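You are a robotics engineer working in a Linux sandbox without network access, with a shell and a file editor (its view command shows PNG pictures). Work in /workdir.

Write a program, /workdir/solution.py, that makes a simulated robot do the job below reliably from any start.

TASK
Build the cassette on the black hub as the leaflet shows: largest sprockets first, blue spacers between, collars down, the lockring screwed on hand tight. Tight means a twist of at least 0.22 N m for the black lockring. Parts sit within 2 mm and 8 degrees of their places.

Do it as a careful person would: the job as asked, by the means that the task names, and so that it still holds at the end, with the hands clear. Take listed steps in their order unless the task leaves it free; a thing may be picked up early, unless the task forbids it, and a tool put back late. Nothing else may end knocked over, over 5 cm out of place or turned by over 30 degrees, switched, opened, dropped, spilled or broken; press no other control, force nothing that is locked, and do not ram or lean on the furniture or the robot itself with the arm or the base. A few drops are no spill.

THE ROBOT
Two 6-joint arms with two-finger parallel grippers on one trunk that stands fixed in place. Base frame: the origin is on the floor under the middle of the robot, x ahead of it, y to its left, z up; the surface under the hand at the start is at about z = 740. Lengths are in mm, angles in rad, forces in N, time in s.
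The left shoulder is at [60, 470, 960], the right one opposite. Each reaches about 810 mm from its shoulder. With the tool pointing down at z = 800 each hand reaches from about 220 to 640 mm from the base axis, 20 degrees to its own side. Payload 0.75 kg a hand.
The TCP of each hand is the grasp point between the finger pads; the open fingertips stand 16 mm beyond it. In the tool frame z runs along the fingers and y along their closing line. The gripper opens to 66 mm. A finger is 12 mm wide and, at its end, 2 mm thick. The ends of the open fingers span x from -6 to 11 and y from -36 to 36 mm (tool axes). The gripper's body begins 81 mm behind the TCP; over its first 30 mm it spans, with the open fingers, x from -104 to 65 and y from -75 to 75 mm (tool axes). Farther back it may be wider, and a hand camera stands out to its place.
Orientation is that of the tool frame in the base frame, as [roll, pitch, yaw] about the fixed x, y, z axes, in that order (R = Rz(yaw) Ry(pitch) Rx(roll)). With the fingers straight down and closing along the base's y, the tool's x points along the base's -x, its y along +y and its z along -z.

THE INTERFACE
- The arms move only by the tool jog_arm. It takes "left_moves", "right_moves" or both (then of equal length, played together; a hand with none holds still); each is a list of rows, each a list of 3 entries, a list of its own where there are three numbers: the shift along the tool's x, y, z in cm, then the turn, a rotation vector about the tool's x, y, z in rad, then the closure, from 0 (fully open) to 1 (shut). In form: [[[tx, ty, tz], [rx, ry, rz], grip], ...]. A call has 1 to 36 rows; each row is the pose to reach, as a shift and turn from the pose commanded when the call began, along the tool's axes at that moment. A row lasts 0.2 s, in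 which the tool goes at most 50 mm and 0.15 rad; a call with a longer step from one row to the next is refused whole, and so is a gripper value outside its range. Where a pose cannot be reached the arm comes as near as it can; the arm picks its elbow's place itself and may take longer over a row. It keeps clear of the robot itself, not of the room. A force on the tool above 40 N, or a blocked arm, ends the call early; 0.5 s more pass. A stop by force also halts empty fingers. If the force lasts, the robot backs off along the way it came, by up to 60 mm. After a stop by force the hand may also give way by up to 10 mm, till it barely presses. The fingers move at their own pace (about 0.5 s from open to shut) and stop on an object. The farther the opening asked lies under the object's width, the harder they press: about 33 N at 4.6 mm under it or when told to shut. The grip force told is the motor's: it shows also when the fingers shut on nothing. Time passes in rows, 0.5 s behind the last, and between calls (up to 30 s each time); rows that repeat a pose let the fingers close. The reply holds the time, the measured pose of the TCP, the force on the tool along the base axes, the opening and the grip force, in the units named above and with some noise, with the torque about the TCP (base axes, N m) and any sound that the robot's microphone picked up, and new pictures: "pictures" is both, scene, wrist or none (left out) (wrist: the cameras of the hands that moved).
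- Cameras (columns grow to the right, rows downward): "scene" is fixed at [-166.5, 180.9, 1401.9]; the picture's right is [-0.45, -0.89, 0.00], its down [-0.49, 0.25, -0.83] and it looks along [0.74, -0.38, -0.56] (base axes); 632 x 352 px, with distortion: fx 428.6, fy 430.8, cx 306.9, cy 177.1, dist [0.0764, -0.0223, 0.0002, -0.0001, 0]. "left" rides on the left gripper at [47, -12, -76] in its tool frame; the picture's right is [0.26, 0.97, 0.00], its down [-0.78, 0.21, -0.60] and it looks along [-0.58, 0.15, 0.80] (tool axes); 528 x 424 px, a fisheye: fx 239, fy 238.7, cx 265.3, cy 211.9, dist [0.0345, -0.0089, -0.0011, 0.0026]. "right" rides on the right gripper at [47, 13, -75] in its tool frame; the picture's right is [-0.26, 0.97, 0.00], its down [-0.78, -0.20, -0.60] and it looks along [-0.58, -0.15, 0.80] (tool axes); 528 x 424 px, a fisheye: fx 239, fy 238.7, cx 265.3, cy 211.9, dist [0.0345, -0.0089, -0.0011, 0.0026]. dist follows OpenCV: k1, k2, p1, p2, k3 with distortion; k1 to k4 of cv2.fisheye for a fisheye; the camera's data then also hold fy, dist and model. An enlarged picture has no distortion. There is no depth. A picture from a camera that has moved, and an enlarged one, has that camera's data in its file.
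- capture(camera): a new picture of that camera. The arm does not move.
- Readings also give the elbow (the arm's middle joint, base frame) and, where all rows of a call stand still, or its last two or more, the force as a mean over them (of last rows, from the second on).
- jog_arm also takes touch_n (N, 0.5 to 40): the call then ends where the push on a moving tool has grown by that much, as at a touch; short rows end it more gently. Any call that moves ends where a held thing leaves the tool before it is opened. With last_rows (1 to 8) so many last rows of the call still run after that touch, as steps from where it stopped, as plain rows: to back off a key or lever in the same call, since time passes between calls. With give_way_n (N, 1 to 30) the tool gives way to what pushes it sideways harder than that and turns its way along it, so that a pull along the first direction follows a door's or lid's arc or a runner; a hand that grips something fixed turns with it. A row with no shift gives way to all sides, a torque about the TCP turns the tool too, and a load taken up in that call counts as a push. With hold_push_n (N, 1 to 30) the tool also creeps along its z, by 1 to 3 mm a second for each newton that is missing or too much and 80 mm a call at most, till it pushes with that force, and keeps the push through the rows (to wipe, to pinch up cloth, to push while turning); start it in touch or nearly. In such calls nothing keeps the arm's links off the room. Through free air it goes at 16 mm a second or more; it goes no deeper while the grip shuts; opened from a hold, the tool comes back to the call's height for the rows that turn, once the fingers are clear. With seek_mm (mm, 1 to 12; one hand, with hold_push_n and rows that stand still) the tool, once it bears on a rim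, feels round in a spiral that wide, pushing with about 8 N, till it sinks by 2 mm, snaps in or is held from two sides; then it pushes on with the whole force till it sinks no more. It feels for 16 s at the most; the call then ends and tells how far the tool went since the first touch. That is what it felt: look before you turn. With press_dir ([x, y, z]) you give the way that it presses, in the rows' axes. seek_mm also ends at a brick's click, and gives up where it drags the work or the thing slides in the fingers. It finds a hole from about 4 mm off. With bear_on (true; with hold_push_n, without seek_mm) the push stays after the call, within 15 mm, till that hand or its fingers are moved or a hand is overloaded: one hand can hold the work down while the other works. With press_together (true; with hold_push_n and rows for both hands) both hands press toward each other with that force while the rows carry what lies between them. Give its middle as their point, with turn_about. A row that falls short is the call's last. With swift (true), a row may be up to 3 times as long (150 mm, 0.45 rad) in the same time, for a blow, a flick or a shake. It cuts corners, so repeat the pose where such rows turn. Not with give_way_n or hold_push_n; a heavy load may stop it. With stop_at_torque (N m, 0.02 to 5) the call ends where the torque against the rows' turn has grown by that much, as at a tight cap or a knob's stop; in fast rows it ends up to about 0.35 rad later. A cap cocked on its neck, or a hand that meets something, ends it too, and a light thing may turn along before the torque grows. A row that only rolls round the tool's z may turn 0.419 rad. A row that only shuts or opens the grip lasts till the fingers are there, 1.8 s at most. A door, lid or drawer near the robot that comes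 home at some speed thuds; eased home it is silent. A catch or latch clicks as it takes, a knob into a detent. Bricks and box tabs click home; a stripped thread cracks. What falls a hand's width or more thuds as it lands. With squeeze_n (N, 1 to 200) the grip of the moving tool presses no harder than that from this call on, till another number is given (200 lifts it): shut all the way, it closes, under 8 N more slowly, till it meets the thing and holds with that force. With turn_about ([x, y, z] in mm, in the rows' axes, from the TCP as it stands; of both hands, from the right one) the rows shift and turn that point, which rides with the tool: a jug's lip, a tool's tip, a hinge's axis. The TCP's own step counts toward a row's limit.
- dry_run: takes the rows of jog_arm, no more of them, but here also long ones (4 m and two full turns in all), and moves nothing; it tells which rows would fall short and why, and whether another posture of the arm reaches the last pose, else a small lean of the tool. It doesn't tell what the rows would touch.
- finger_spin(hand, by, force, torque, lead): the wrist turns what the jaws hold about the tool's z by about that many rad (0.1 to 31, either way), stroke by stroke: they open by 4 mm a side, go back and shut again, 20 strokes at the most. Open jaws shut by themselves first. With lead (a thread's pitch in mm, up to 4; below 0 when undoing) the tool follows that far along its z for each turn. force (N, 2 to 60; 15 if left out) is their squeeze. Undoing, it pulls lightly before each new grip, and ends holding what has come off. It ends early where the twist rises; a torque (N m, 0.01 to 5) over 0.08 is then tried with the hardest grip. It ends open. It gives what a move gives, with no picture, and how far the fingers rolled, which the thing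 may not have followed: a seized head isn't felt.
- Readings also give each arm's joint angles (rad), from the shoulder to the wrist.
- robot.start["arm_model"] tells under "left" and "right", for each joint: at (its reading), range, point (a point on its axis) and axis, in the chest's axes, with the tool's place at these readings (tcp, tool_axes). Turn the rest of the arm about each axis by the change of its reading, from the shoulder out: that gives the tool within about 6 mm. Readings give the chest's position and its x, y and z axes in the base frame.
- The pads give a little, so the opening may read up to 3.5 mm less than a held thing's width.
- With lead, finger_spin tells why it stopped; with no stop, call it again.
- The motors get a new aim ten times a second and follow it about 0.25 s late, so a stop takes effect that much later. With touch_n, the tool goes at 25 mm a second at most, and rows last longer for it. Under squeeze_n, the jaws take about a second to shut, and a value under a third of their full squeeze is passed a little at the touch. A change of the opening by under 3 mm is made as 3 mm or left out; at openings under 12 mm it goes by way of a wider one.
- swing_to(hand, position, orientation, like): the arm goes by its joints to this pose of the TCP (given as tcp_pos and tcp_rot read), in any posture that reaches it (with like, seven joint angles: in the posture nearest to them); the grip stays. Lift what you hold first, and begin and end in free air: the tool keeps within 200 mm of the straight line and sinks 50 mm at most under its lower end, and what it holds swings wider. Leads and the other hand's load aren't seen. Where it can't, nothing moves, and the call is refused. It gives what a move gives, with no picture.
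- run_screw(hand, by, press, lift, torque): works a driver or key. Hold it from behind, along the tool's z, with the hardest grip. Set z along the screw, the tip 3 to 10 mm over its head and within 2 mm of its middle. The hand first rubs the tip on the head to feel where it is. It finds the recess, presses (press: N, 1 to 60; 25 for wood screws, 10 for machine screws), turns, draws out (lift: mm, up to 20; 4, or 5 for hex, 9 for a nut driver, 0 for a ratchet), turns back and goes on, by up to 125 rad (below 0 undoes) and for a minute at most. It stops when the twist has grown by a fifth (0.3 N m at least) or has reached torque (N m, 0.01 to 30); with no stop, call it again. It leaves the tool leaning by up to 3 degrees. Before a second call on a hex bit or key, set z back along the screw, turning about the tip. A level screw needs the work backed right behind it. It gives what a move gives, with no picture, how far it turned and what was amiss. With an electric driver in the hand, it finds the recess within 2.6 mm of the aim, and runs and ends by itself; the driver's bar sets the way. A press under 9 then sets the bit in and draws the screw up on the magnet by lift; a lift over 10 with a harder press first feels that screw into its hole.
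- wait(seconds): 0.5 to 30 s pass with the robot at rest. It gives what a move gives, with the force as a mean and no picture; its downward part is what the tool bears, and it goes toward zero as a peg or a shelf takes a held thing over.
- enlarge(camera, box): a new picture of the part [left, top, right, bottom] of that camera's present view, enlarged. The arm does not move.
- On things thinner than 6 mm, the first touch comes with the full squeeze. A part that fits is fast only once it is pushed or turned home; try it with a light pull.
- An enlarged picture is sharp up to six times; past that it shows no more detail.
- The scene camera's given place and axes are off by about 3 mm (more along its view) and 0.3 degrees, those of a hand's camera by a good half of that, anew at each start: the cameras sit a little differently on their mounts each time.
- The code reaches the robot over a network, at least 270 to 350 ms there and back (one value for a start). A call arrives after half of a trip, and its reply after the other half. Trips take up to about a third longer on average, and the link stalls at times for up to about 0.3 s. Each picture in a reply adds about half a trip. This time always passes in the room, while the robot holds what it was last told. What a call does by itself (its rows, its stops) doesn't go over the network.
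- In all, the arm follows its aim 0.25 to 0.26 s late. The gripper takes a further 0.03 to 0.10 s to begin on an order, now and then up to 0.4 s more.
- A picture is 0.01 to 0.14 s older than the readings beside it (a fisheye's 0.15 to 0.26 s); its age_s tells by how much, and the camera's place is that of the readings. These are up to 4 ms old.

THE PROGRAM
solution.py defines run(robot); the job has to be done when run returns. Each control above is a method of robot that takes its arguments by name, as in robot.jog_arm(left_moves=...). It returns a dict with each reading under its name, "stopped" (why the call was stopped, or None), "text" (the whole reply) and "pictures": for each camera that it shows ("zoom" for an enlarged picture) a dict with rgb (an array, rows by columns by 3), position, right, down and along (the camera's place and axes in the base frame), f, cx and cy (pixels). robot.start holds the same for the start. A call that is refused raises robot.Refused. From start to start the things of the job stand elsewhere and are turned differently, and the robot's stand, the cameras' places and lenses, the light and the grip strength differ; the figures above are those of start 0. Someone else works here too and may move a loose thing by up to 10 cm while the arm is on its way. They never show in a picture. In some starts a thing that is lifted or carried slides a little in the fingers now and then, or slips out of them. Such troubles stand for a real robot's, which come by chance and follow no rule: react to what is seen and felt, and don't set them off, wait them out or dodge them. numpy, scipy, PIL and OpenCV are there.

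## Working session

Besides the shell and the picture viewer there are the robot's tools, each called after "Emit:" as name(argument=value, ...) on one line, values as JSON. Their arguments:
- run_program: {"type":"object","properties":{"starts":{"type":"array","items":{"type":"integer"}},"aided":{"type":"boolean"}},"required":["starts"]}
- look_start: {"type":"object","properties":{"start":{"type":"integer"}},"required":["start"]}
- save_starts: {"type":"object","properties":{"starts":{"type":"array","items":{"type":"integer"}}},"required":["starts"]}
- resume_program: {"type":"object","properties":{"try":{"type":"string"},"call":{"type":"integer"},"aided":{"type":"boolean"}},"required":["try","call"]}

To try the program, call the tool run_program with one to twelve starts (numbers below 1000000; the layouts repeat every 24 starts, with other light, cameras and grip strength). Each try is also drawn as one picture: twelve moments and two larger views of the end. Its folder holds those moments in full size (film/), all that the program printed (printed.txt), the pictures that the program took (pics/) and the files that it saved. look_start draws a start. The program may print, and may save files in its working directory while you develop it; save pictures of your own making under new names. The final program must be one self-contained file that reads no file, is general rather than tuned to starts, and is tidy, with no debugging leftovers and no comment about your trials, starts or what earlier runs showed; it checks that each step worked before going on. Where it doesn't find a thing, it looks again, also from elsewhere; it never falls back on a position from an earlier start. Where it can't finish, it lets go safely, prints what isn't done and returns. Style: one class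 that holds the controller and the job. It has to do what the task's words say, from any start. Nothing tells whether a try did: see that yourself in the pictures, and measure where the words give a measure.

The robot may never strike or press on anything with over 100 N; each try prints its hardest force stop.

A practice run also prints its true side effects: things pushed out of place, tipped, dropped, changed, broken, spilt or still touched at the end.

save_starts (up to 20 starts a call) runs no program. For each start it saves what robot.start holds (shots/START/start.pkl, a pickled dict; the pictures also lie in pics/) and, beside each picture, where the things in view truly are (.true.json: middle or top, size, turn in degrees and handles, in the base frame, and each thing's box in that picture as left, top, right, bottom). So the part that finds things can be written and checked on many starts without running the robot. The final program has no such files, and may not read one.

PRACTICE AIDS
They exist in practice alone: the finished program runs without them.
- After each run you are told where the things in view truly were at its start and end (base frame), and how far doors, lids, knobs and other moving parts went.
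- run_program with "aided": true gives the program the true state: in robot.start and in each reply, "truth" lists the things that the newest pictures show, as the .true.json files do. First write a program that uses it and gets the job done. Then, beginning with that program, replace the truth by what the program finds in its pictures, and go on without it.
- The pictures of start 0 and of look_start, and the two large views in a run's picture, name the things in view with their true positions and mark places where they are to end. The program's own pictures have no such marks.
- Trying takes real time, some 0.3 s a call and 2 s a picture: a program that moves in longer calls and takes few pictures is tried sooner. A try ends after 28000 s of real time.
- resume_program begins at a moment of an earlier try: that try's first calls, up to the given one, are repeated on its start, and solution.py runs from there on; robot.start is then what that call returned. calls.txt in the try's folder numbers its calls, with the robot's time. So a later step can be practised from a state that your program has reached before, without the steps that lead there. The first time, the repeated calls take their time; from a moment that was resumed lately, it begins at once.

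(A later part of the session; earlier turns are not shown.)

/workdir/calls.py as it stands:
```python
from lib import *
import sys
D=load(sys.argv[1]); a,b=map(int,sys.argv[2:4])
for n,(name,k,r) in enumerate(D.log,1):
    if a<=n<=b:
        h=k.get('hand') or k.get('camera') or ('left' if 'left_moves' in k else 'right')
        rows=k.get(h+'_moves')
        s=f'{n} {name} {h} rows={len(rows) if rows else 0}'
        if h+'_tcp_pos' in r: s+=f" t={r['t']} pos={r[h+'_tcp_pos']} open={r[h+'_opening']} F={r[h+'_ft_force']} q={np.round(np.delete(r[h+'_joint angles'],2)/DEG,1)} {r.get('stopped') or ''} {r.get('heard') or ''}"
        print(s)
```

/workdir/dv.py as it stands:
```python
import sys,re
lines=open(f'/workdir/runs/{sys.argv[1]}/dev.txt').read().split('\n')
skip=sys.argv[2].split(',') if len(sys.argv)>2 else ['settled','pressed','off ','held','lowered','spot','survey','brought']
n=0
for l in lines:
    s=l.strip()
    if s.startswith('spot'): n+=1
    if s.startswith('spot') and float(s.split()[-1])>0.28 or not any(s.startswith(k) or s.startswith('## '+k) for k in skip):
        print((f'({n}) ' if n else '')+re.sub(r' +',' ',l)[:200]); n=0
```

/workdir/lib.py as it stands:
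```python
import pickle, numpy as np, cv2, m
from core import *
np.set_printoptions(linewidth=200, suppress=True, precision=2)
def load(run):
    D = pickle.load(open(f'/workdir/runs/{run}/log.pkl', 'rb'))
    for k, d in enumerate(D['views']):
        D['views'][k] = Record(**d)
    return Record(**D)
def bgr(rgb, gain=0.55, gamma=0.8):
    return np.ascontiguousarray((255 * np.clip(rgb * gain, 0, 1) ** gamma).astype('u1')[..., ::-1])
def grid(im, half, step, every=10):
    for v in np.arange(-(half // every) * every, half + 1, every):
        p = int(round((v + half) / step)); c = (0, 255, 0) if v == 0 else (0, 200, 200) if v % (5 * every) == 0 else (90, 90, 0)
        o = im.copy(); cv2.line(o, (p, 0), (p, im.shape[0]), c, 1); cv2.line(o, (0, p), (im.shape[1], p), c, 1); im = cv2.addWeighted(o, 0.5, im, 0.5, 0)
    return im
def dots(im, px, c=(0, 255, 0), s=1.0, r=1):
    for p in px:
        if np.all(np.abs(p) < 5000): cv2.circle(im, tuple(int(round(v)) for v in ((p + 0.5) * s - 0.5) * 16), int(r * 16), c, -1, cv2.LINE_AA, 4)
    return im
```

```bash
cd /workdir && python3 dv.py 035_start41 | cut -c1-230 | sed -n 1,150p
```

```text
hub [ 504.24 -106.68 897.15] [-0.5 0.11 0.15] [ 0. 0. -0.08] 0.78
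 grasp left face True 0.0 1.0 0.74 0.34
 close [-0.19 0.09 1.02] [ 1.03 0.71 120.06] 0.57
 take left face True 0.0 1.0 0.76 0.34
 gripped 10.4 23.6 [-1.12 -0.01 0.15] [-0.2, 1.6, 0.1]
 wide 0.54
 seat [-0.03 -0.29 0.28] [-0.05 0.25 -0.18] 0.57 hub [ 0.58 -0.18 -0.14] 0.7
## done sprocket cluster call 70 t 189.3 real 291
 grasp right rim True 0.0 1.0 0.88 0.81
 close [0.02 1.43 0.37] [-0.08 0.1 0. ] 0.56
 take right rim True 0.0 1.0 0.88 0.81
 gripped 40.6 24.2 [ 0.58 0.51 -0.11] [-2.7, -3.3, 0.6]
call 83 jog_arm t 216.1 STOP stopped in row 13 (right hand): the held thing left the tool; the commanded pose is now the measured one [] [300.9, 419.7, 1080.1] [430.0, -123.5, 980.3]
call 83 heard thud
TROUBLE the first spacer left the fingers
(28)  spot [ 400. -140. 745.] [ 405.98 -109.98 755.6 ] [-0.03 0.75 0.66] 0.57
 confirm [ 405.06 -110.08 755.75] [-0.03 0.75 0.66] 0.6
 grasp right rim True 2.5 0.06 0.64 0.81
 close [-0.02 0.29 0.11] [-0.05 0.27 -0. ] 0.63
 take right rim True 2.5 0.06 0.64 0.81
 gripped 0.0 19.0 [-0.47 0.82 -0.43] [-0.3, 0.1, -1.1]
TROUBLE the fingers missed the first spacer
 grasp right rim True 2.5 0.06 0.64 0.81
 close [-13.4 -0.76 7.28] [-0.74 -0.11 0. ] 0.07
 close [-6.03 -4.42 -1.78] [-1.29 0.9 0. ] 0.12
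TROUBLE the first spacer is not in its place
(1)  spot [ 404.77 -110.02 745. ] [437.28 -83.9 742.17] [0.01 0.01 1. ] 0.73
 confirm [437.44 -83.38 740.31] [-0. 0. 1.] 0.61
 grasp right rim True 2.5 0.15 0.02 0.91
 close [-0.02 -0.52 0.79] [ 0.13 0.28 -0. ] 0.56
 take right rim True 2.5 0.15 0.02 0.91
 gripped 0.0 18.9 [-3.31 2.85 -2.39] [0.1, -0.8, -1.1]
TROUBLE the fingers missed the first spacer
 grasp right rim True 2.5 0.15 0.02 0.91
 close [-0.53 -0.55 -0.17] [ 0.1 -0. 0. ] 0.55
 take right rim True 2.5 0.15 0.02 0.91
 gripped 0.0 17.8 [-4.06 -0.02 -2.42] [1.3, 2.9, -1.8]
TROUBLE the fingers missed the first spacer
 grasp right wall False 2.5 0.02 0.19 None
 close [ 0.35 0.54 -0.61] [-0.18 -0.21 -0. ] 0.69
 take right wall False 2.5 0.02 0.19 None
 gripped 2.0 24.5 [-1.1 0.31 -0.76] [2.5, 4.6, -2.1]
TROUBLE the fingers missed the first spacer
 grasp right rim True 2.5 0.15 0.02 0.91
 close [-5.9 5.59 1.54] [-0.22 -0.27 -0. ] 0.49
 take right rim True 2.5 0.25 0.02 0.92
call 272 jog_arm t 499.0 STOP stopped in row 1 (right hand): the force on the tool passed its limit at 40 N (the readings are from after the stop); the commanded pose is now the measured one [] [300.7
TROUBLE stopped in row 1 (right hand): the force on the tool passed its limit at 40 N (the readings are from after the stop); the commanded pose is now the measured one
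 grasp left wall False 2.5 0.03 0.17 None
 close [ 0.8 -0.35 -0.64] [-0.3 -1.2 -0. ] 0.68
 take left wall False 2.5 0.03 0.01 None
 gripped 2.2 23.9 [ 1.11 1.08 -0.97] [2.8, -5.0, -0.5]
 meeting right face False 1.0 0.92 None 0.1 [ 75.49 29.81 106.47 -111.82 51.27 -59.21]
 route lacks left 0.37 3 [-5.36 26.75]
 close [-2.6 -1.38 -1.24] [ 0.27 1.06 -0. ] 0.51
 take right face False 0.0 1.0 0.92 None
 gripped 1.7 24.1 [-0.51 0.24 -0.81] [-8.0, -6.2, -0.4]
 meeting left face False 1.0 0.93 None 0.21 [ 36.57 22.43 106.56 86.92 54.1 73.77]
 close [1.23 0.27 0.12] [ -0.16 -0.47 -35. ] 0.68
 take left face False 0.0 1.0 0.93 None
 gripped 1.7 24.1 [ 0.02 -0.71 -0.37] [1.7, -1.5, -0.2]
 meeting right rim True 1.0 0.99 0.81 1.07 [ 37.17 32.92 101.71 104.6 64.79 143.14]
 close [-2.37 -5.55 -0.19] [-1.46 0.32 0. ] 0.44
 take right rim True 0.0 1.0 0.99 0.81
 gripped 40.3 23.6 [ 0.36 -0.2 -0.2 ] [3.9, 6.4, 1.9]
call 350 jog_arm t 681.0 STOP stopped in row 2 (right hand): the held thing left the tool; the commanded pose is now the measured one [] [367.5, 17.5, 939.4] [336.0, -17.4, 947.8]
call 350 heard thud
TROUBLE the first spacer left the fingers
(1)  spot [333.59 -18.84 745. ] [339.6 -8.92 752.34] [0.13 0.01 0.99] 0.47
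 confirm [341.32 -3.98 740.44] [-0. -0. 1.] 0.7
 grasp right rim True 2.5 0.5 0.59 0.79
 close [ 0.99 -0.49 0.04] [ 0.09 -0.26 -0. ] 0.67
 take right rim True 2.5 0.5 0.59 0.79
 gripped 40.3 23.9 [-0.68 1.12 -1.14] [-2.2, -2.1, 0.9]
 seat [ 0.12 -0.14 1.81] [0.05 0.51 0. ] 0.44 hub [ 0.13 0.68 -0.45] 0.76
## done first spacer call 400 t 768.2 real 1078
 grasp left face True 0.0 1.0 0.8 0.34
 close [-0.22 -1.5 -0.25] [-0.07 -0.01 2.57] 0.58
 take left face True 0.0 1.0 0.83 0.34
 gripped 0.8 23.6 [ 0.6 0.69 -1.18] [4.0, -2.9, 0.0]
 wide 0.65
 seat [-0.09 0.32 0.24] [-0.05 0.01 0.42] 0.43 hub [ 0.54 -0.27 -0.18] 0.73
## done 21-tooth sprocket call 431 t 850.0 real 1172
 grasp right rim True 0.0 1.0 0.74 0.81
 close [ 0.59 -2.15 0.38] [-0.07 -0. -0. ] 0.64
 take right rim True 0.0 1.0 0.75 0.81
 gripped 40.6 24.3 [ 0.44 -0.26 0.16] [-4.3, -2.1, 0.8]
 seat [ 0.88 -0.61 1.99] [-0.97 -1.2 -0. ] 0.34 hub [ 0.3 0.64 -0.36] 0.76
## done second spacer call 471 t 913.4 real 1258
 grasp left face True 0.0 1.0 0.64 0.35
 close [-0.84 -0.43 -0.06] [-0.03 -0.11 2.55] 0.62
 take left face True 0.0 1.0 0.63 0.35
 gripped 0.8 23.8 [ 0.28 -0.26 -0.69] [0.2, 0.6, 0.7]
 wide 0.58
 seat [-0.32 -0.16 0.09] [-0.12 -0.11 0.25] 0.44 hub [ 0.43 -0.12 -0.06] 0.73
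## done 19-tooth sprocket call 506 t 996.5 real 1358
 grasp right rim True 0.0 1.0 0.87 0.81
 close [-0.01 0.24 0.7 ] [-0.08 0.09 -0. ] 0.7
 take right rim True 0.0 1.0 0.87 0.81
 gripped 40.6 24.1 [-0.03 -0.74 0.07] [-2.8, -0.2, 2.2]
 seat [ 0.49 -0.22 1.74] [-0.97 -1.65 0. ] 0.33 hub [ 0.21 0.66 -0.33] 0.73
## done third spacer call 540 t 1054.8 real 1429
 grasp left face True 0.0 1.0 0.88 0.34
 close [-0.18 0.21 -1.04] [ 0.02 -0.06 2.62] 0.57
 take left face True 0.0 1.0 0.91 0.34
 gripped 1.1 24.3 [ 0.64 -0.09 -0.96] [-5.3, 3.3, 0.7]
 wide 0.58
 seat [-0.35 0.09 -0.06] [-0.19 0.05 -0.3 ] 0.5 hub [ 0.35 -0.05 0.04] 0.72
## done 17-tooth sprocket call 577 t 1141.7 real 1526
 grasp left face True 0.0 1.0 0.73 0.35
 close [ 0.23 1.75 -1.32] [ -1.06 -0.45 118.19] 0.48
 take left face True 0.0 1.0 0.76 0.35
 gripped 0.8 24.3 [ 0.18 -0.79 -0.52] [-1.1, 1.3, 1.2]
 wide 0.55
 wide 0.36
 seat [-0.35 -0.09 -0.02] [-0.15 0.05 0.3 ] 0.44 hub [ 0.45 -0.12 0.21] 0.73
## done 15-tooth sprocket call 612 t 1222.1 real 1619
 grasp right rim True 0.0 1.0 0.74 0.8
 close [ 4.44 2.57 -7.49] [-0.01 -0.04 25.62] 0.1
 close [ 4.83 3.74 -10.47] [ 0.06 0.04 130.33] 0.12
slab board [-0.17 -0.47 -0. ]
 grasp right rim True 0.0 1.0 0.76 0.8
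 close [ 4.21 3.46 -11.61] [ -0.05 0.03 131.95] 0.1
 close [ 3.92 3.76 -10.35] [ 0.06 0.02 130.5 ] 0.11
TROUBLE the 13-tooth sprocket is not in its place
(1)  spot [ 406.56 -146.43 745. ] [ 428.05 -139.37 774.31] [0.54 0.27 0.8 ] 0.33
 confirm [ 435.02 -136.19 754.95] [0.52 0.24 0.82] 0.73
TROUBLE there is no room to grip the 13-tooth sprocket
(1)  spot [ 435.02 -136.19 745. ] [ 434.72 -136.27 755.31] [0.52 0.25 0.82] 0.62
 confirm [ 436.12 -135.71 754.96] [0.52 0.25 0.82] 0.69
TROUBLE there is no room to grip the 13-tooth sprocket
(1)  spot [ 436.12 -135.71 745. ] [ 435.11 -135.73 755.84] [0.52 0.24 0.82] 0.67
 confirm [ 435.85 -136.15 754.99] [0.52 0.24 0.82] 0.73
TROUBLE there is no room to grip the 13-tooth sprocket
(1)  spot [ 435.85 -136.15 745. ] [ 435.24 -135.89 756.22] [0.52 0.25 0.82] 0.59
 confirm [ 435.61 -136.26 755.03] [0.52 0.24 0.82] 0.72
TROUBLE there is no room to grip the 13-tooth sprocket
(1)  spot [ 435.61 -136.26 745. ] [ 435.07 -135.73 755.93] [0.52 0.24 0.82] 0.66
 confirm [ 435.81 -135.96 755.04] [0.52 0.24 0.82] 0.72
TROUBLE there is no room to grip the 13-tooth sprocket
(1)  spot [ 435.81 -135.96 745. ] [ 435.18 -135.56 755.87] [0.52 0.24 0.82] 0.67
 confirm [ 435.64 -136.11 754.78] [0.52 0.24 0.82] 0.74
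TROUBLE there is no room to grip the 13-tooth sprocket
(1)  spot [ 435.64 -136.11 745. ] [ 432.75 -137.04 764.57] [0.52 0.28 0.81] 0.38
 confirm [ 435.93 -135.72 754.69] [0.52 0.25 0.82] 0.68
TROUBLE there is no room to grip the 13-tooth sprocket
(1)  spot [ 435.93 -135.72 745. ] [ 434.94 -135.68 756.11] [0.52 0.25 0.82] 0.66
 confirm [ 435.59 -136.25 754.79] [0.52 0.24 0.82] 0.73
TROUBLE there is no room to grip the 13-tooth sprocket
(1)  spot [ 435.59 -136.25 745. ] [ 435.07 -135.96 756.22] [0.52 0.25 0.82] 0.65
```

View /workdir/runs/035_start41/film.png

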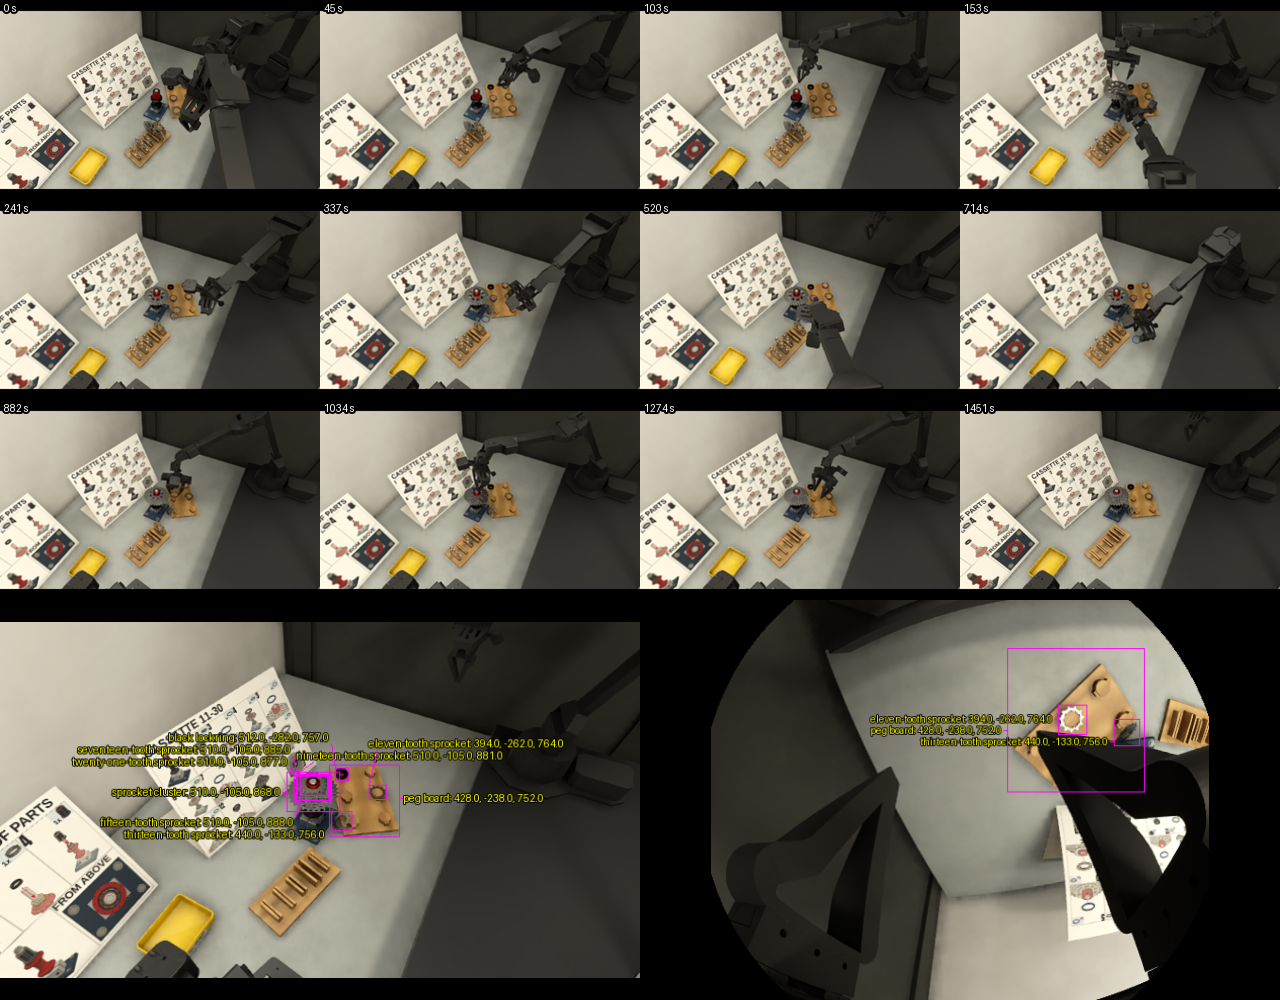

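```bash
cd /workdir && cat show.py; python3 - <<'EOF'
from lib import *
D=load('035_start41')
for v in D.views:
    if 83<v.call<360 and getattr(v,'tag',None) in('close','confirm') or (v.call>600 and getattr(v,'tag',None) in('close','confirm')): print(v.call,v.tag,v.part,v.hand,end='; ')
EOF
```

```text
from lib import *
import sys
P={p.name:p for p in cassette_parts()}
def prep(v):
    if v.rgb.dtype==np.uint8: v.rgb=v.rgb.astype(np.float32)/v.balance
    c=getattr(v,'covers',[]); mask_fingers(v,[c for h in SIDE for c in finger_corners(v.tools[h],v.open[h])]); v.covers=c or []; return v
def outline_of(v,part,T):
    side=1 if (v.T[:3,3]-T[:3,3])@T[:3,2]>0 else -1
    return np.vstack(part_outlines(part.kind,part.teeth,side))
def picture(v,size=440,label='',marks=True):
    prep(v); im=bgr(v.rgb,0.6,0.65); s=size/max(im.shape); im=cv2.resize(im,None,fx=s,fy=s,interpolation=cv2.INTER_AREA if s<1 else cv2.INTER_CUBIC)
    if marks and getattr(v,'fit',None) is not None and v.part:
        v.covers=[]
        dots(im,project(v,carry(v.fit,in_sight(v,outline_of(v,P[v.part],v.fit),v.fit)[:,0])),(0,255,0),s,0.7)
    if marks and getattr(v,'hub',None) is not None:
        dots(im,project(v,carry(v.hub,in_sight(v,np.vstack(hub_outlines()),v.hub)[:,0])),(255,255,0),s,0.5)
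    cv2.putText(im,f'{label} {v.call} {v.hand} {getattr(v,"tag","")}',(4,14),0,0.5,(0,255,255)); return im
if __name__=='__main__':
    ims=[]; size=440; marks=True
    for a in sys.argv[1:]:
        if a.isdigit(): size=int(a); continue
        if a=='plain': marks=False; continue
        r,_,sel=a.partition(':'); D=load(r)
        V=[v for v in D.views if not sel or any(int(x.split('-')[0])<=v.call<=int(x.split('-')[-1]) if x[0].isdigit() else getattr(v,'tag','')==x for x in sel.split(','))]
        ims+=[picture(v,size,r[:3],marks) for v in V]
    print(len(ims)); m.mont(ims[-16:],'v/m.png',min(1800//size,len(ims)))
122 confirm first spacer right; 127 close first spacer right; 145 close first spacer right; 147 close first spacer right; 154 confirm first spacer right; 158 close first spacer right; 192 close first spacer right; 221 close first spacer right; 250 close first spacer right; 282 close first spacer left; 311 close first spacer right; 326 close first spacer left; 345 close first spacer right; 616 close 13-tooth sprocket right; 618 close 13-tooth sprocket right; 626 close 13-tooth sprocket right; 628 close 13-tooth sprocket right; 634 confirm 13-tooth sprocket right; 640 confirm 13-tooth sprocket right; 647 confirm 13-tooth sprocket right; 653 confirm 13-tooth sprocket right; 659 confirm 13-tooth sprocket right; 665 confirm 13-tooth sprocket right; 672 confirm 13-tooth sprocket right; 679 confirm 13-tooth sprocket right; 685 confirm 13-tooth sprocket right; 691 confirm 13-tooth sprocket right; 697 confirm 13-tooth sprocket right; 
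```

```bash
cd /workdir && python3 show.py 440 035_start41:122,127,145,154,158,192,221,250,282,616,634,640; python3 calls.py 035_start41 126 146 | cut -c1-200;  python3 calls.py 035_start41 158 192 | cut -c1-170
```

```text
12
126 jog_arm right rows=9 t=282.6 pos=[393.2, -77.6, 788.4] open=57.4 F=[-1.4, -1.8, -1.8] q=[ 62.   42.6  86.1 -43.7  53.1  32.3]  
127 enlarge right rows=0
128 jog_arm right rows=6 t=285.3 pos=[395.5, -76.7, 791.1] open=57.4 F=[-1.9, -3.4, -1.5] q=[ 59.5  40.9  86.1 -35.7  50.   17.7]  
129 jog_arm right rows=10 t=288.2 pos=[395.5, -93.3, 775.4] open=57.4 F=[2.6, 2.1, -0.8] q=[ 58.4  40.5  90.7 -38.2  45.8  20.4]  
130 jog_arm right rows=1 t=289.3 pos=[396.7, -96.5, 776.2] open=57.4 F=[6.2, 12.2, -5.2] q=[ 58.   40.2  91.1 -38.   45.7  20.4]  
131 jog_arm right rows=1 t=290.3 pos=[397.6, -96.8, 777.1] open=57.4 F=[6.5, 7.8, -5.5] q=[ 58.   40.1  91.2 -38.4  45.7  20.6]  
132 jog_arm right rows=1 t=291.4 pos=[397.2, -96.4, 777.5] open=57.4 F=[6.3, 10.9, -5.6] q=[ 58.   39.9  91.5 -38.5  45.2  20.7]  
133 jog_arm right rows=1 t=292.5 pos=[396.6, -97.3, 777.0] open=57.4 F=[1.9, 1.6, -1.1] q=[ 58.   39.9  91.6 -38.5  45.2  20.7]  
134 jog_arm right rows=1 t=293.5 pos=[395.1, -100.2, 771.0] open=57.4 F=[-4.0, -8.6, 2.9] q=[ 58.1  40.6  91.7 -38.5  45.6  20.7]  
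135 jog_arm right rows=1 t=294.6 pos=[395.3, -99.9, 770.9] open=57.4 F=[0.4, -0.8, -3.3] q=[ 58.1  40.6  91.6 -38.6  45.5  21. ]  
136 jog_arm right rows=1 t=295.6 pos=[395.3, -99.6, 771.3] open=57.4 F=[-0.8, 0.7, -4.6] q=[ 58.1  40.6  91.6 -38.6  45.5  21. ]  
137 jog_arm right rows=1 t=296.7 pos=[395.5, -99.3, 771.7] open=57.4 F=[1.1, 1.3, -3.3] q=[ 58.1  40.5  91.6 -38.6  45.5  21. ]  
138 jog_arm right rows=3 t=298.1 pos=[395.2, -98.7, 771.8] open=0.0 F=[-0.3, 0.1, -1.1] q=[ 58.1  40.5  91.5 -38.5  45.5  20.8]  
139 jog_arm right rows=3 t=299.6 pos=[391.1, -95.0, 771.9] open=57.4 F=[-3.9, -0.2, 1.0] q=[ 58.7  40.5  91.5 -38.1  45.5  20.8]  
140 jog_arm right rows=11 t=302.7 pos=[390.2, -71.4, 790.6] open=57.7 F=[3.5, 7.6, -2.9] q=[ 60.1  41.1  85.7 -35.   50.1  17.5]  
141 jog_arm right rows=3 t=304.1 pos=[390.0, -71.5, 790.2] open=57.7 F=[0.0, 1.7, 0.7] q=[ 60.1  41.   85.8 -35.1  49.9  17.5]  
142 jog_arm right rows=11 t=307.2 pos=[376.6, -66.6, 815.9] open=57.7 F=[-0.2, 1.2, -1.3] q=[ 61.8  37.6  86.4 -33.7  52.8  16.9]  
143 jog_arm right rows=3 t=309.4 pos=[376.7, -66.4, 816.2] open=57.7 F=[-1.4, -3.8, -0.5] q=[ 61.8  37.6  86.3 -33.7  52.8  16.9]  
144 jog_arm right rows=8 t=311.9 pos=[394.7, -76.9, 791.0] open=57.7 F=[0.5, -0.4, -1.5] q=[ 59.4  40.9  86.  -35.3  50.1  17.3]  
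145 enlarge right rows=0
146 jog_arm right rows=8 t=315.0 pos=[381.9, -88.1, 802.6] open=57.7 F=[0.8, 1.5, -2.6] q=[ 60.2  37.1  90.8 -35.9  49.6  19.2]  
158 enlarge right rows=0
159 jog_arm right rows=4 t=343.6 pos=[439.3, -78.7, 790.2] open=57.7 F=[2.8, 3.5, -2.6] q=[ 49.4  36.6  96.  -28.3  20.5  47.2]  
160 jog_arm right rows=10 t=346.5 pos=[440.1, -80.1, 766.2] open=57.7 F=[-1.7, -1.6, 1.2] q=[ 49.3  39.7  95.9 -33.4  18.   52.7]  
161 jog_arm right rows=1 t=347.6 pos=[441.3, -78.9, 767.0] open=58.0 F=[-6.8, -7.1, 9.1] q=[ 49.4  39.8  95.9 -35.1  17.6  54.8]  
162 jog_arm right rows=1 t=348.7 pos=[441.3, -78.7, 767.0] open=58.2 F=[-7.3, -8.3, 9.5] q=[ 49.4  39.8  95.9 -35.   17.6  54.7]  
163 jog_arm right rows=1 t=349.7 pos=[441.4, -78.7, 767.0] open=58.2 F=[-8.3, -8.6, 10.1] q=[ 49.4  39.8  95.8 -34.9  17.6  54.7]  
164 jog_arm right rows=1 t=350.8 pos=[441.3, -78.6, 767.0] open=58.5 F=[-8.1, -10.1, 10.0] q=[ 49.4  39.8  95.8 -34.8  17.6  54.5]  
165 jog_arm right rows=1 t=351.9 pos=[441.4, -78.6, 767.0] open=58.5 F=[-8.6, -9.2, 8.6] q=[ 49.4  39.8  95.8 -34.7  17.6  54.5]  
166 jog_arm right rows=1 t=352.9 pos=[441.4, -78.6, 767.0] open=58.2 F=[-8.5, -9.6, 7.8] q=[ 49.4  39.8  95.8 -34.6  17.7  54.3]  
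167 jog_arm right rows=1 t=354.0 pos=[441.4, -78.6, 767.0] open=58.2 F=[-7.9, -9.3, 9.0] q=[ 49.4  39.8  95.8 -34.5  17.7  54.3]  
168 jog_arm right rows=1 t=355.0 pos=[441.3, -78.7, 766.9] open=58.5 F=[-8.2, -8.1, 10.1] q=[ 49.3  39.8  95.7 -33.8  17.7  52.9]  
169 jog_arm right rows=1 t=356.1 pos=[441.4, -78.7, 767.0] open=58.2 F=[-4.1, -4.3, 9.9] q=[ 49.3  39.8  95.7 -33.8  17.7  53.3]  
170 jog_arm right rows=1 t=357.1 pos=[441.4, -78.7, 767.0] open=58.2 F=[-4.7, -3.9, 9.7] q=[ 49.3  39.8  95.7 -33.9  17.7  53.3]  
171 jog_arm right rows=1 t=358.1 pos=[441.4, -78.6, 767.0] open=58.2 F=[-5.2, -5.1, 8.8] q=[ 49.3  39.8  95.7 -33.9  17.7  53.3]  
172 jog_arm right rows=1 t=359.2 pos=[441.4, -78.7, 767.1] open=58.2 F=[-2.2, -1.6, 8.7] q=[ 49.3  39.8  95.7 -34.1  17.7  53.7]  
173 jog_arm right rows=1 t=360.5 pos=[441.5, -78.4, 766.9] open=58.8 F=[-7.4, -5.3, 16.7] q=[ 49.3  39.8  95.9 -34.5  17.4  54.1]  
174 jog_arm right rows=1 t=361.5 pos=[441.3, -78.4, 766.8] open=58.8 F=[-11.3, -12.2, 18.3] q=[ 49.3  39.8  95.9 -34.2  17.3  53.4]  
175 jog_arm right rows=1 t=362.5 pos=[441.3, -78.4, 766.9] open=58.8 F=[-10.2, -12.7, 17.5] q=[ 49.2  39.8  95.9 -34.   17.3  53.3]  
176 jog_arm right rows=1 t=363.6 pos=[441.4, -78.4, 766.9] open=58.8 F=[-10.4, -11.5, 16.3] q=[ 49.2  39.8  95.8 -33.9  17.3  53.3]  
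177 jog_arm right rows=1 t=364.6 pos=[441.4, -78.4, 767.0] open=58.8 F=[-11.9, -11.9, 17.3] q=[ 49.2  39.8  95.8 -33.9  17.3  53.3]  
178 jog_arm right rows=1 t=365.7 pos=[441.4, -78.4, 767.0] open=58.8 F=[-10.2, -10.9, 16.9] q=[ 49.2  39.8  95.8 -33.9  17.4  53.3]  
179 jog_arm right rows=1 t=366.8 pos=[441.4, -78.4, 767.0] open=58.8 F=[-11.1, -13.6, 16.9] q=[ 49.2  39.8  95.8 -33.9  17.4  53.3]  
180 jog_arm right rows=1 t=367.8 pos=[441.4, -78.4, 767.0] open=58.8 F=[-11.4, -12.8, 16.7] q=[ 49.2  39.8  95.8 -33.9  17.4  53.3]  
181 jog_arm right rows=1 t=368.8 pos=[441.2, -78.6, 766.9] open=58.8 F=[-10.0, -13.0, 17.3] q=[ 49.2  39.8  95.8 -33.9  17.4  53.3]  
182 jog_arm right rows=1 t=369.9 pos=[441.4, -78.5, 767.0] open=58.8 F=[-8.7, -9.2, 16.3] q=[ 49.3  39.8  95.8 -34.7  17.4  54.7]  
183 jog_arm right rows=1 t=370.9 pos=[441.4, -78.5, 766.9] open=58.8 F=[-10.3, -9.5, 17.4] q=[ 49.3  39.8  95.8 -34.9  17.4  54.8]  
184 jog_arm right rows=1 t=372.2 pos=[441.2, -78.4, 766.8] open=59.1 F=[-9.9, -11.2, 19.5] q=[ 49.3  39.8  95.9 -34.7  17.3  54.3]  
185 jog_arm right rows=3 t=373.7 pos=[439.7, -75.7, 764.4] open=0.0 F=[0.1, -0.8, -1.1] q=[ 49.5  40.2  95.8 -34.9  16.6  54.4]  
186 jog_arm right rows=3 t=375.1 pos=[437.3, -72.4, 764.9] open=57.7 F=[-2.8, -3.9, 1.3] q=[ 49.9  40.2  95.8 -34.7  16.5  54.5]  
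187 jog_arm right rows=11 t=378.3 pos=[437.9, -69.4, 795.5] open=57.7 F=[2.0, 2.0, -1.7] q=[ 50.   36.4  95.9 -29.4  18.8  48.8]  
188 jog_arm right rows=3 t=379.7 pos=[437.6, -68.0, 795.9] open=57.7 F=[-0.6, -2.2, -1.5] q=[ 50.   36.4  95.9 -29.2  18.6  48.6]  
189 jog_arm right rows=11 t=382.8 pos=[422.9, -71.6, 821.2] open=57.7 F=[2.9, 4.0, -1.4] q=[ 51.1  31.4  99.3 -28.   19.8  47.6]  
190 jog_arm right rows=3 t=384.8 pos=[422.6, -70.8, 821.5] open=57.7 F=[0.3, -0.4, -0.5] q=[ 51.1  31.4  99.3 -28.   19.6  47.7]  
191 jog_arm right rows=9 t=387.6 pos=[437.2, -80.6, 788.7] open=57.7 F=[-3.7, -5.2, -0.8] q=[ 49.4  36.5  96.5 -28.8  20.3  47.8]  
192 enlarge right rows=0
```

View /workdir/v/m.png

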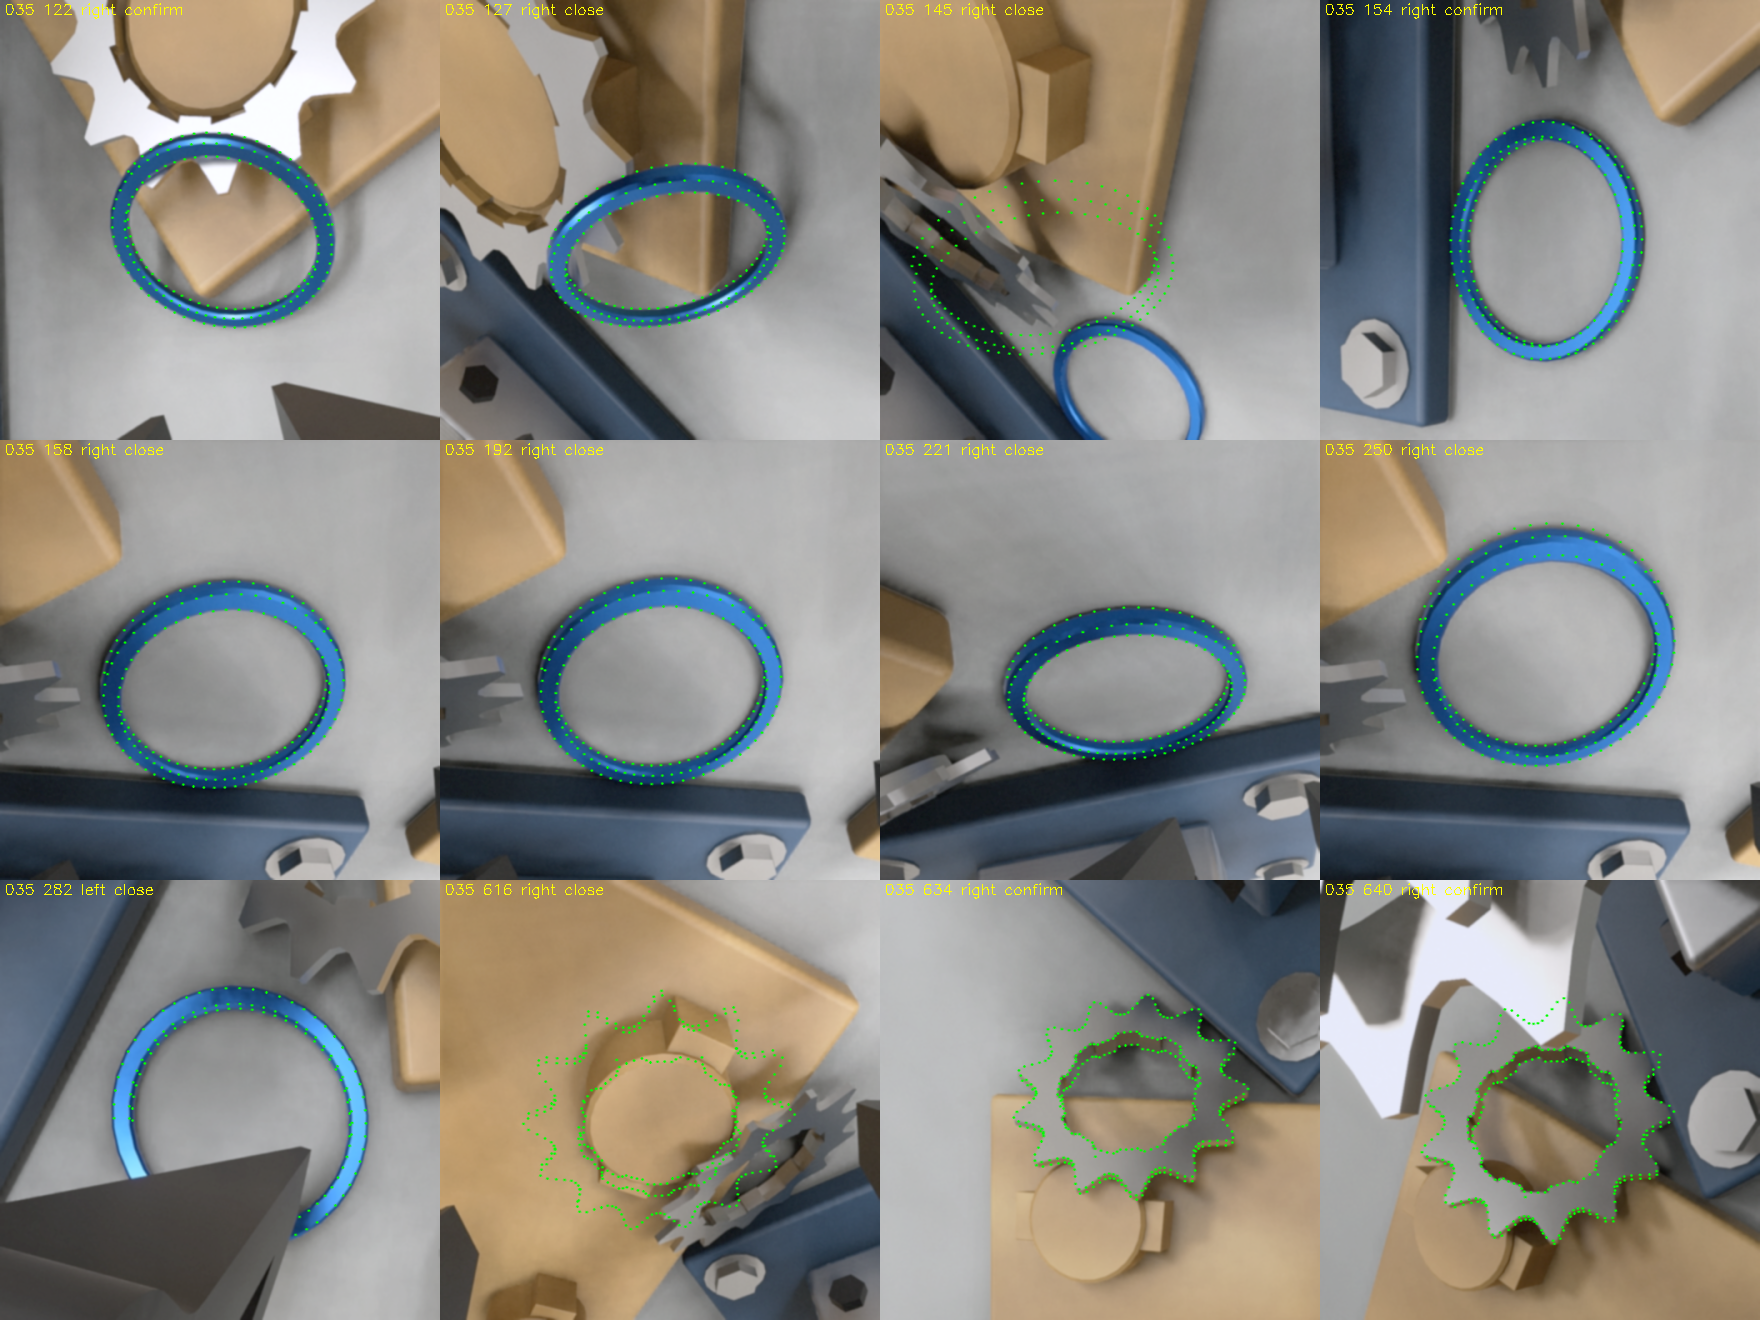

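```bash
cd /workdir && for d in runs/02[0-9]_* runs/030_* runs/032_* runs/035_*; do [ -f $d/dev.txt ] && grep -q "PROBE\|probe\|drop at" $d/dev.txt && continue; [ -f $d/dev.txt ] && grep -m1 -B3 "left the fingers" $d/dev.txt | grep "STOP\|TROUBLE" | sed 's/stopped in//; s/the held thing left the tool; the commanded pose is now the measured one//' | tr '\n' ' ' | sed "s|^|$d |" | cut -c1-220 | grep . ; done; for s in 42 43 39; do echo; echo == $s; python3 dv.py 035_start$s | cut -c1-200 | grep -A14 -B3 "TROUBLE\|^slab" | head -70; done
```

```text
runs/027_start0 call 159 jog_arm t 379.3 STOP  row 11 (left hand):  [] [419.3, -7.3, 877.9] [300.9, -419.9, 1080.2] TROUBLE the 19-tooth sprocket left the fingers 
runs/028_start4 call 294 jog_arm t 679.0 STOP  row 6 (right hand):  [] [302.3, 420.6, 1080.2] [500.6, -222.9, 801.2] TROUBLE the 13-tooth sprocket left the fingers 
runs/032_start12 call 49 jog_arm t 144.8 STOP  row 8 (left hand):  [] [524.7, 39.9, 1108.7] [300.6, -419.7, 1079.6] TROUBLE the sprocket cluster left the fingers 
runs/035_start26 call 154 jog_arm t 362.7 STOP  row 8 (right hand):  [] [300.9, 420.0, 1079.9] [515.4, -115.7, 935.7] TROUBLE the second spacer left the fingers 
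runs/035_start38 call 116 jog_arm t 275.5 STOP  row 6 (left hand):  [] [422.7, 159.7, 904.3] [300.6, -420.0, 1079.3] TROUBLE the 21-tooth sprocket left the fingers 
runs/035_start41 call 83 jog_arm t 216.1 STOP  row 13 (right hand):  [] [300.9, 419.7, 1080.1] [430.0, -123.5, 980.3] TROUBLE the first spacer left the fingers 
runs/035_start42 call 148 jog_arm t 346.3 STOP  row 8 (right hand):  [] [300.8, 419.4, 1079.9] [441.4, -191.1, 930.2] TROUBLE the second spacer left the fingers 
runs/035_start44 call 140 jog_arm t 346.1 STOP  row 9 (right hand):  [] [302.4, 419.1, 1079.1] [513.3, -112.1, 936.4] TROUBLE the second spacer left the fingers 
runs/035_start47 call 351 jog_arm t 748.6 STOP  row 3 (left hand):  [] [300.4, 154.6, 761.6] [300.6, -418.2, 1074.9] TROUBLE the 17-tooth sprocket left the fingers 

== 42
 gripped 40.5 27.9 [-0.1 0.52 -0.76] [-3.3, -1.8, 0.1]
call 148 jog_arm t 346.3 STOP stopped in row 8 (right hand): the held thing left the tool; the commanded pose is now the measured one [] [300.8, 419.4, 1079.9] [441.4, -191.1, 930.2]
call 148 heard thud
TROUBLE the second spacer left the fingers
(1)  spot [ 431.82 -209.68 745. ] [ 438.64 -206.96 762.17] [-0.72 -0.53 0.45] 0.42
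 confirm [ 439.59 -206.17 759.91] [0.35 0.27 0.9 ] 0.66
 grasp right rim True 0.0 0.12 0.43 0.83
 close [0.03 0.19 1.08] [0. 0.27 0. ] 0.59
 take right rim True 2.5 0.06 0.76 0.84
 gripped 2.3 28.2 [-2.91 -1.9 -3.48] [6.4, 1.1, 4.5]
TROUBLE the fingers missed the second spacer
 grasp right rim True 0.0 0.12 0.42 0.83
 close [ -3.02 -0.19 -12.73] [0.58 1.32 0. ] 0.16
 close [ 3.67 -2.22 -2.75] [0.66 0.51 0. ] 0.11
TROUBLE the second spacer is not in its place
(1)  spot [ 440.05 -206.05 745. ] [ 423.87 -208.67 762.11] [-0.17 0.39 0.9 ] 0.54
 confirm [ 423.8 -207.94 760.37] [-0.18 0.38 0.91] 0.69
 grasp right rim True 2.5 0.5 0.39 0.76
 close [ 0.28 0.53 -0.17] [-0.03 -0.16 -0. ] 0.63
 take right rim True 2.5 0.5 0.42 0.76
 gripped 40.3 28.2 [-1.48 -0.55 -2.02] [4.5, 5.9, 0.0]
 seat [-0.16 0.35 1.78] [ 0.29 -0.37 -0. ] 0.4 hub [ 0.17 0.25 -0.49] 0.71
## done second spacer call 230 t 486.2 real 725
 grasp left face True 0.0 1.0 0.26 0.33
 close [0.1 0.72 1.49] [-0.21 -0.07 2.36] 0.62
 take left face True 0.0 1.0 0.23 0.33
 gripped 0.9 27.9 [-1.36 -0.12 -0.03] [5.0, -7.6, -0.7]
 wide 0.6
 seat [-0.23 -0.16 0.08] [ 0.06 0.08 -0.37] 0.41 hub [ 0.24 0.11 -0.28] 0.68
--
 take left face True 0.0 1.0 0.75 0.35
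 gripped 0.8 28.1 [ 0.43 -0.59 -0.1 ] [2.6, -2.9, 2.1]
 wide 0.08
TROUBLE a pose is out of the left arm's reach
 wide 0.6
 seat [-0.06 0.22 -0.08] [ 0.04 0.06 -0.36] 0.47 hub [ 0.18 -0.01 -0.14] 0.72
## done 17-tooth sprocket call 349 t 751.6 real 1093
 grasp left face True 0.0 1.0 0.56 0.35
 close [ 0.06 0.31 -0.15] [-0.01 -0.25 2.23] 0.54
 take left face True 0.0 1.0 0.57 0.35
 gripped 0.8 27.3 [ 0.93 -0.55 0.06] [-1.3, 1.6, -0.4]
 wide 0.53
 wide 0.38
 seat [-0.22 -0.01 -0.12] [-0.11 -0.04 0.16] 0.39 hub [-0.02 -0.03 -0.04] 0.72
## done 15-tooth sprocket call 392 t 836.8 real 1226
 grasp right rim True 0.0 1.0 0.71 0.79
 close [-0.57 0.46 0.27] [-0.05 -0.01 0.14] 0.74
 take right rim True 0.0 1.0 0.71 0.79

== 43
 gripped 10.1 33.3 [ 0.1 -0.19 0.15] [2.9, -2.1, 0.4]
 wide 0.53
call 69 jog_arm t 173.6 STOP stopped in row 18 (left hand): the force on the tool passed its limit at 40 N (the readings are from after the stop); the commanded pose is now the measured one [] [498.9,
TROUBLE stopped in row 18 (left hand): the force on the tool passed its limit at 40 N (the readings are from after the stop); the commanded pose is now the measured one
 wide 0.54
 seat [ 0.11 -0.09 0.18] [0.02 0.06 0.18] 0.54 hub [ 0.06 -0.58 -0.49] 0.69
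## done sprocket cluster call 94 t 230.2 real 406
 grasp right rim True 0.0 1.0 0.79 0.76
 close [-0.13 -0.06 0.53] [-0.05 0.02 0. ] 0.69
 take right rim True 0.0 1.0 0.79 0.76
 gripped 40.2 32.5 [ 1.49 0.92 -0.17] [1.8, 1.9, -0.3]
 seat [0.73 0.22 2.01] [ 0.09 -0.71 -0. ] 0.31 hub [-0.13 0.71 -0.63] 0.78
## done first spacer call 134 t 295.7 real 533
 grasp left face True 0.0 1.0 0.69 0.29
 close [ 18.45 -1.3 -12.21] [ -0.2 0.35 -104.33] 0.1
 close [ 15.12 -2.32 -10.5 ] [-0.76 -0.06 16.15] 0.07
slab holder [-6.82 17.8 0.08]
 grasp left face True 0.0 1.0 0.78 0.29
 close [ 0.48 -2.11 -3.22] [ -2.58 -1.41 123.06] 0.59
 take left face True 0.0 1.0 0.49 0.34
 gripped 0.7 33.6 [ 0.14 -0.91 0.59] [-1.8, 0.4, 0.3]
 wide 0.64
 seat [0.88 0.1 1.86] [ 3.46 -0.11 -0.85] 0.18 hub [ 0.15 -0.57 -0.37] 0.73
 seat [0.11 0.32 3.16] [ 2.92 0.68 -0.62] 0.25 hub [-0.17 -0.79 -0.74] 0.69
 seat [ 0.39 -0. 0.23] [ 0.04 0.02 -0.04] 0.47 hub [ 0.29 0.61 -0.51] 0.74
## done 21-tooth sprocket call 197 t 446.9 real 720
 grasp right rim True 0.0 1.0 0.87 0.76
 close [ 0.6 0.76 -0.12] [-0.06 0.08 0. ] 0.55
 take right rim True 0.0 1.0 0.87 0.76
 gripped 40.2 32.7 [-1.04 -0.53 0.47] [4.2, 3.0, -0.2]
 seat [-0.86 -0.52 1.83] [-0.4 1.08 0. ] 0.36 hub [ 0.16 0.39 -0.3 ] 0.74
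--
 stroke 7 False [0. 0.08] -0.1 19.4
 stroke 8 False [ 0. -0.] 1.4 18.4
 ring [-1.09 -0.19 1.45] [0. 0. 1.] 0.74
TROUBLE the fingers missed the lockring
 ring [-0.92 0.19 1.37] [0. 0. 1.] 0.74
 stroke 0 False [0. 0.04] -0.8 19.1
 ring [-1.12 -0.07 1.12] [0. 0. 1.] 0.72
 stroke 1 True [ 0. -0.01 -0. -0.01 0.07 -0.05 0.03 0.03 -0.04 -0. -0. -0.01 0.01 0.01 0.1 0.04 -0. 0.07 0.01 0.05 -0.02 0.05 0.08 0.06 -0.01 0.02 0.06 0.04 0.17] -0.4 33.0
 ring [-1.07 -0.2 0.89] [0. 0. 1.] 0.69
 stroke 2 True [0. 0.26 0.34 0.44] 1.0 32.9
 ring [-1.15 -0.04 1.21] [0. 0. 1.] 0.69
## done lockring call 643 t 1259.2 real 1836
## end call 644 t 1264.8 real 1839


== 39
 gripped 37.5 27.9 [ 0.31 -0.36 -0.34] [-2.9, -0.1, -0.2]
 wide 0.2
 wide 0.29
TROUBLE the lockring does not go onto the hub
 ring [-1.03 0.19 4.33] [ 0. -0. 1.] 0.65
 stroke 0 False [0. 0.06] -0.4 18.9
 stroke 1 False [0. 0.01] 0.2 15.9
 stroke 2 False [0. 0.11] -0.3 17.2
 ring [-0.8 0.23 3.27] [ 0. -0. 1.] 0.73
 stroke 3 False [0. 0.06] 0.4 17.1
 stroke 4 False [ 0. -0.] -0.6 16.6
 stroke 5 False [0. 0.07] 0.1 18.2
 ring [-0.92 0.49 2.08] [ 0. -0. 1.] 0.7
 stroke 6 False [0. 0.06] -0.5 16.8
 stroke 7 False [0. 0.06] 0.1 16.3
 stroke 8 False [0. 0.04] -0.1 17.1
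 ring [-0.94 -0.01 1.23] [ 0. -0. 1.] 0.72
 stroke 9 False [0. 0.07] 0.6 16.8
```

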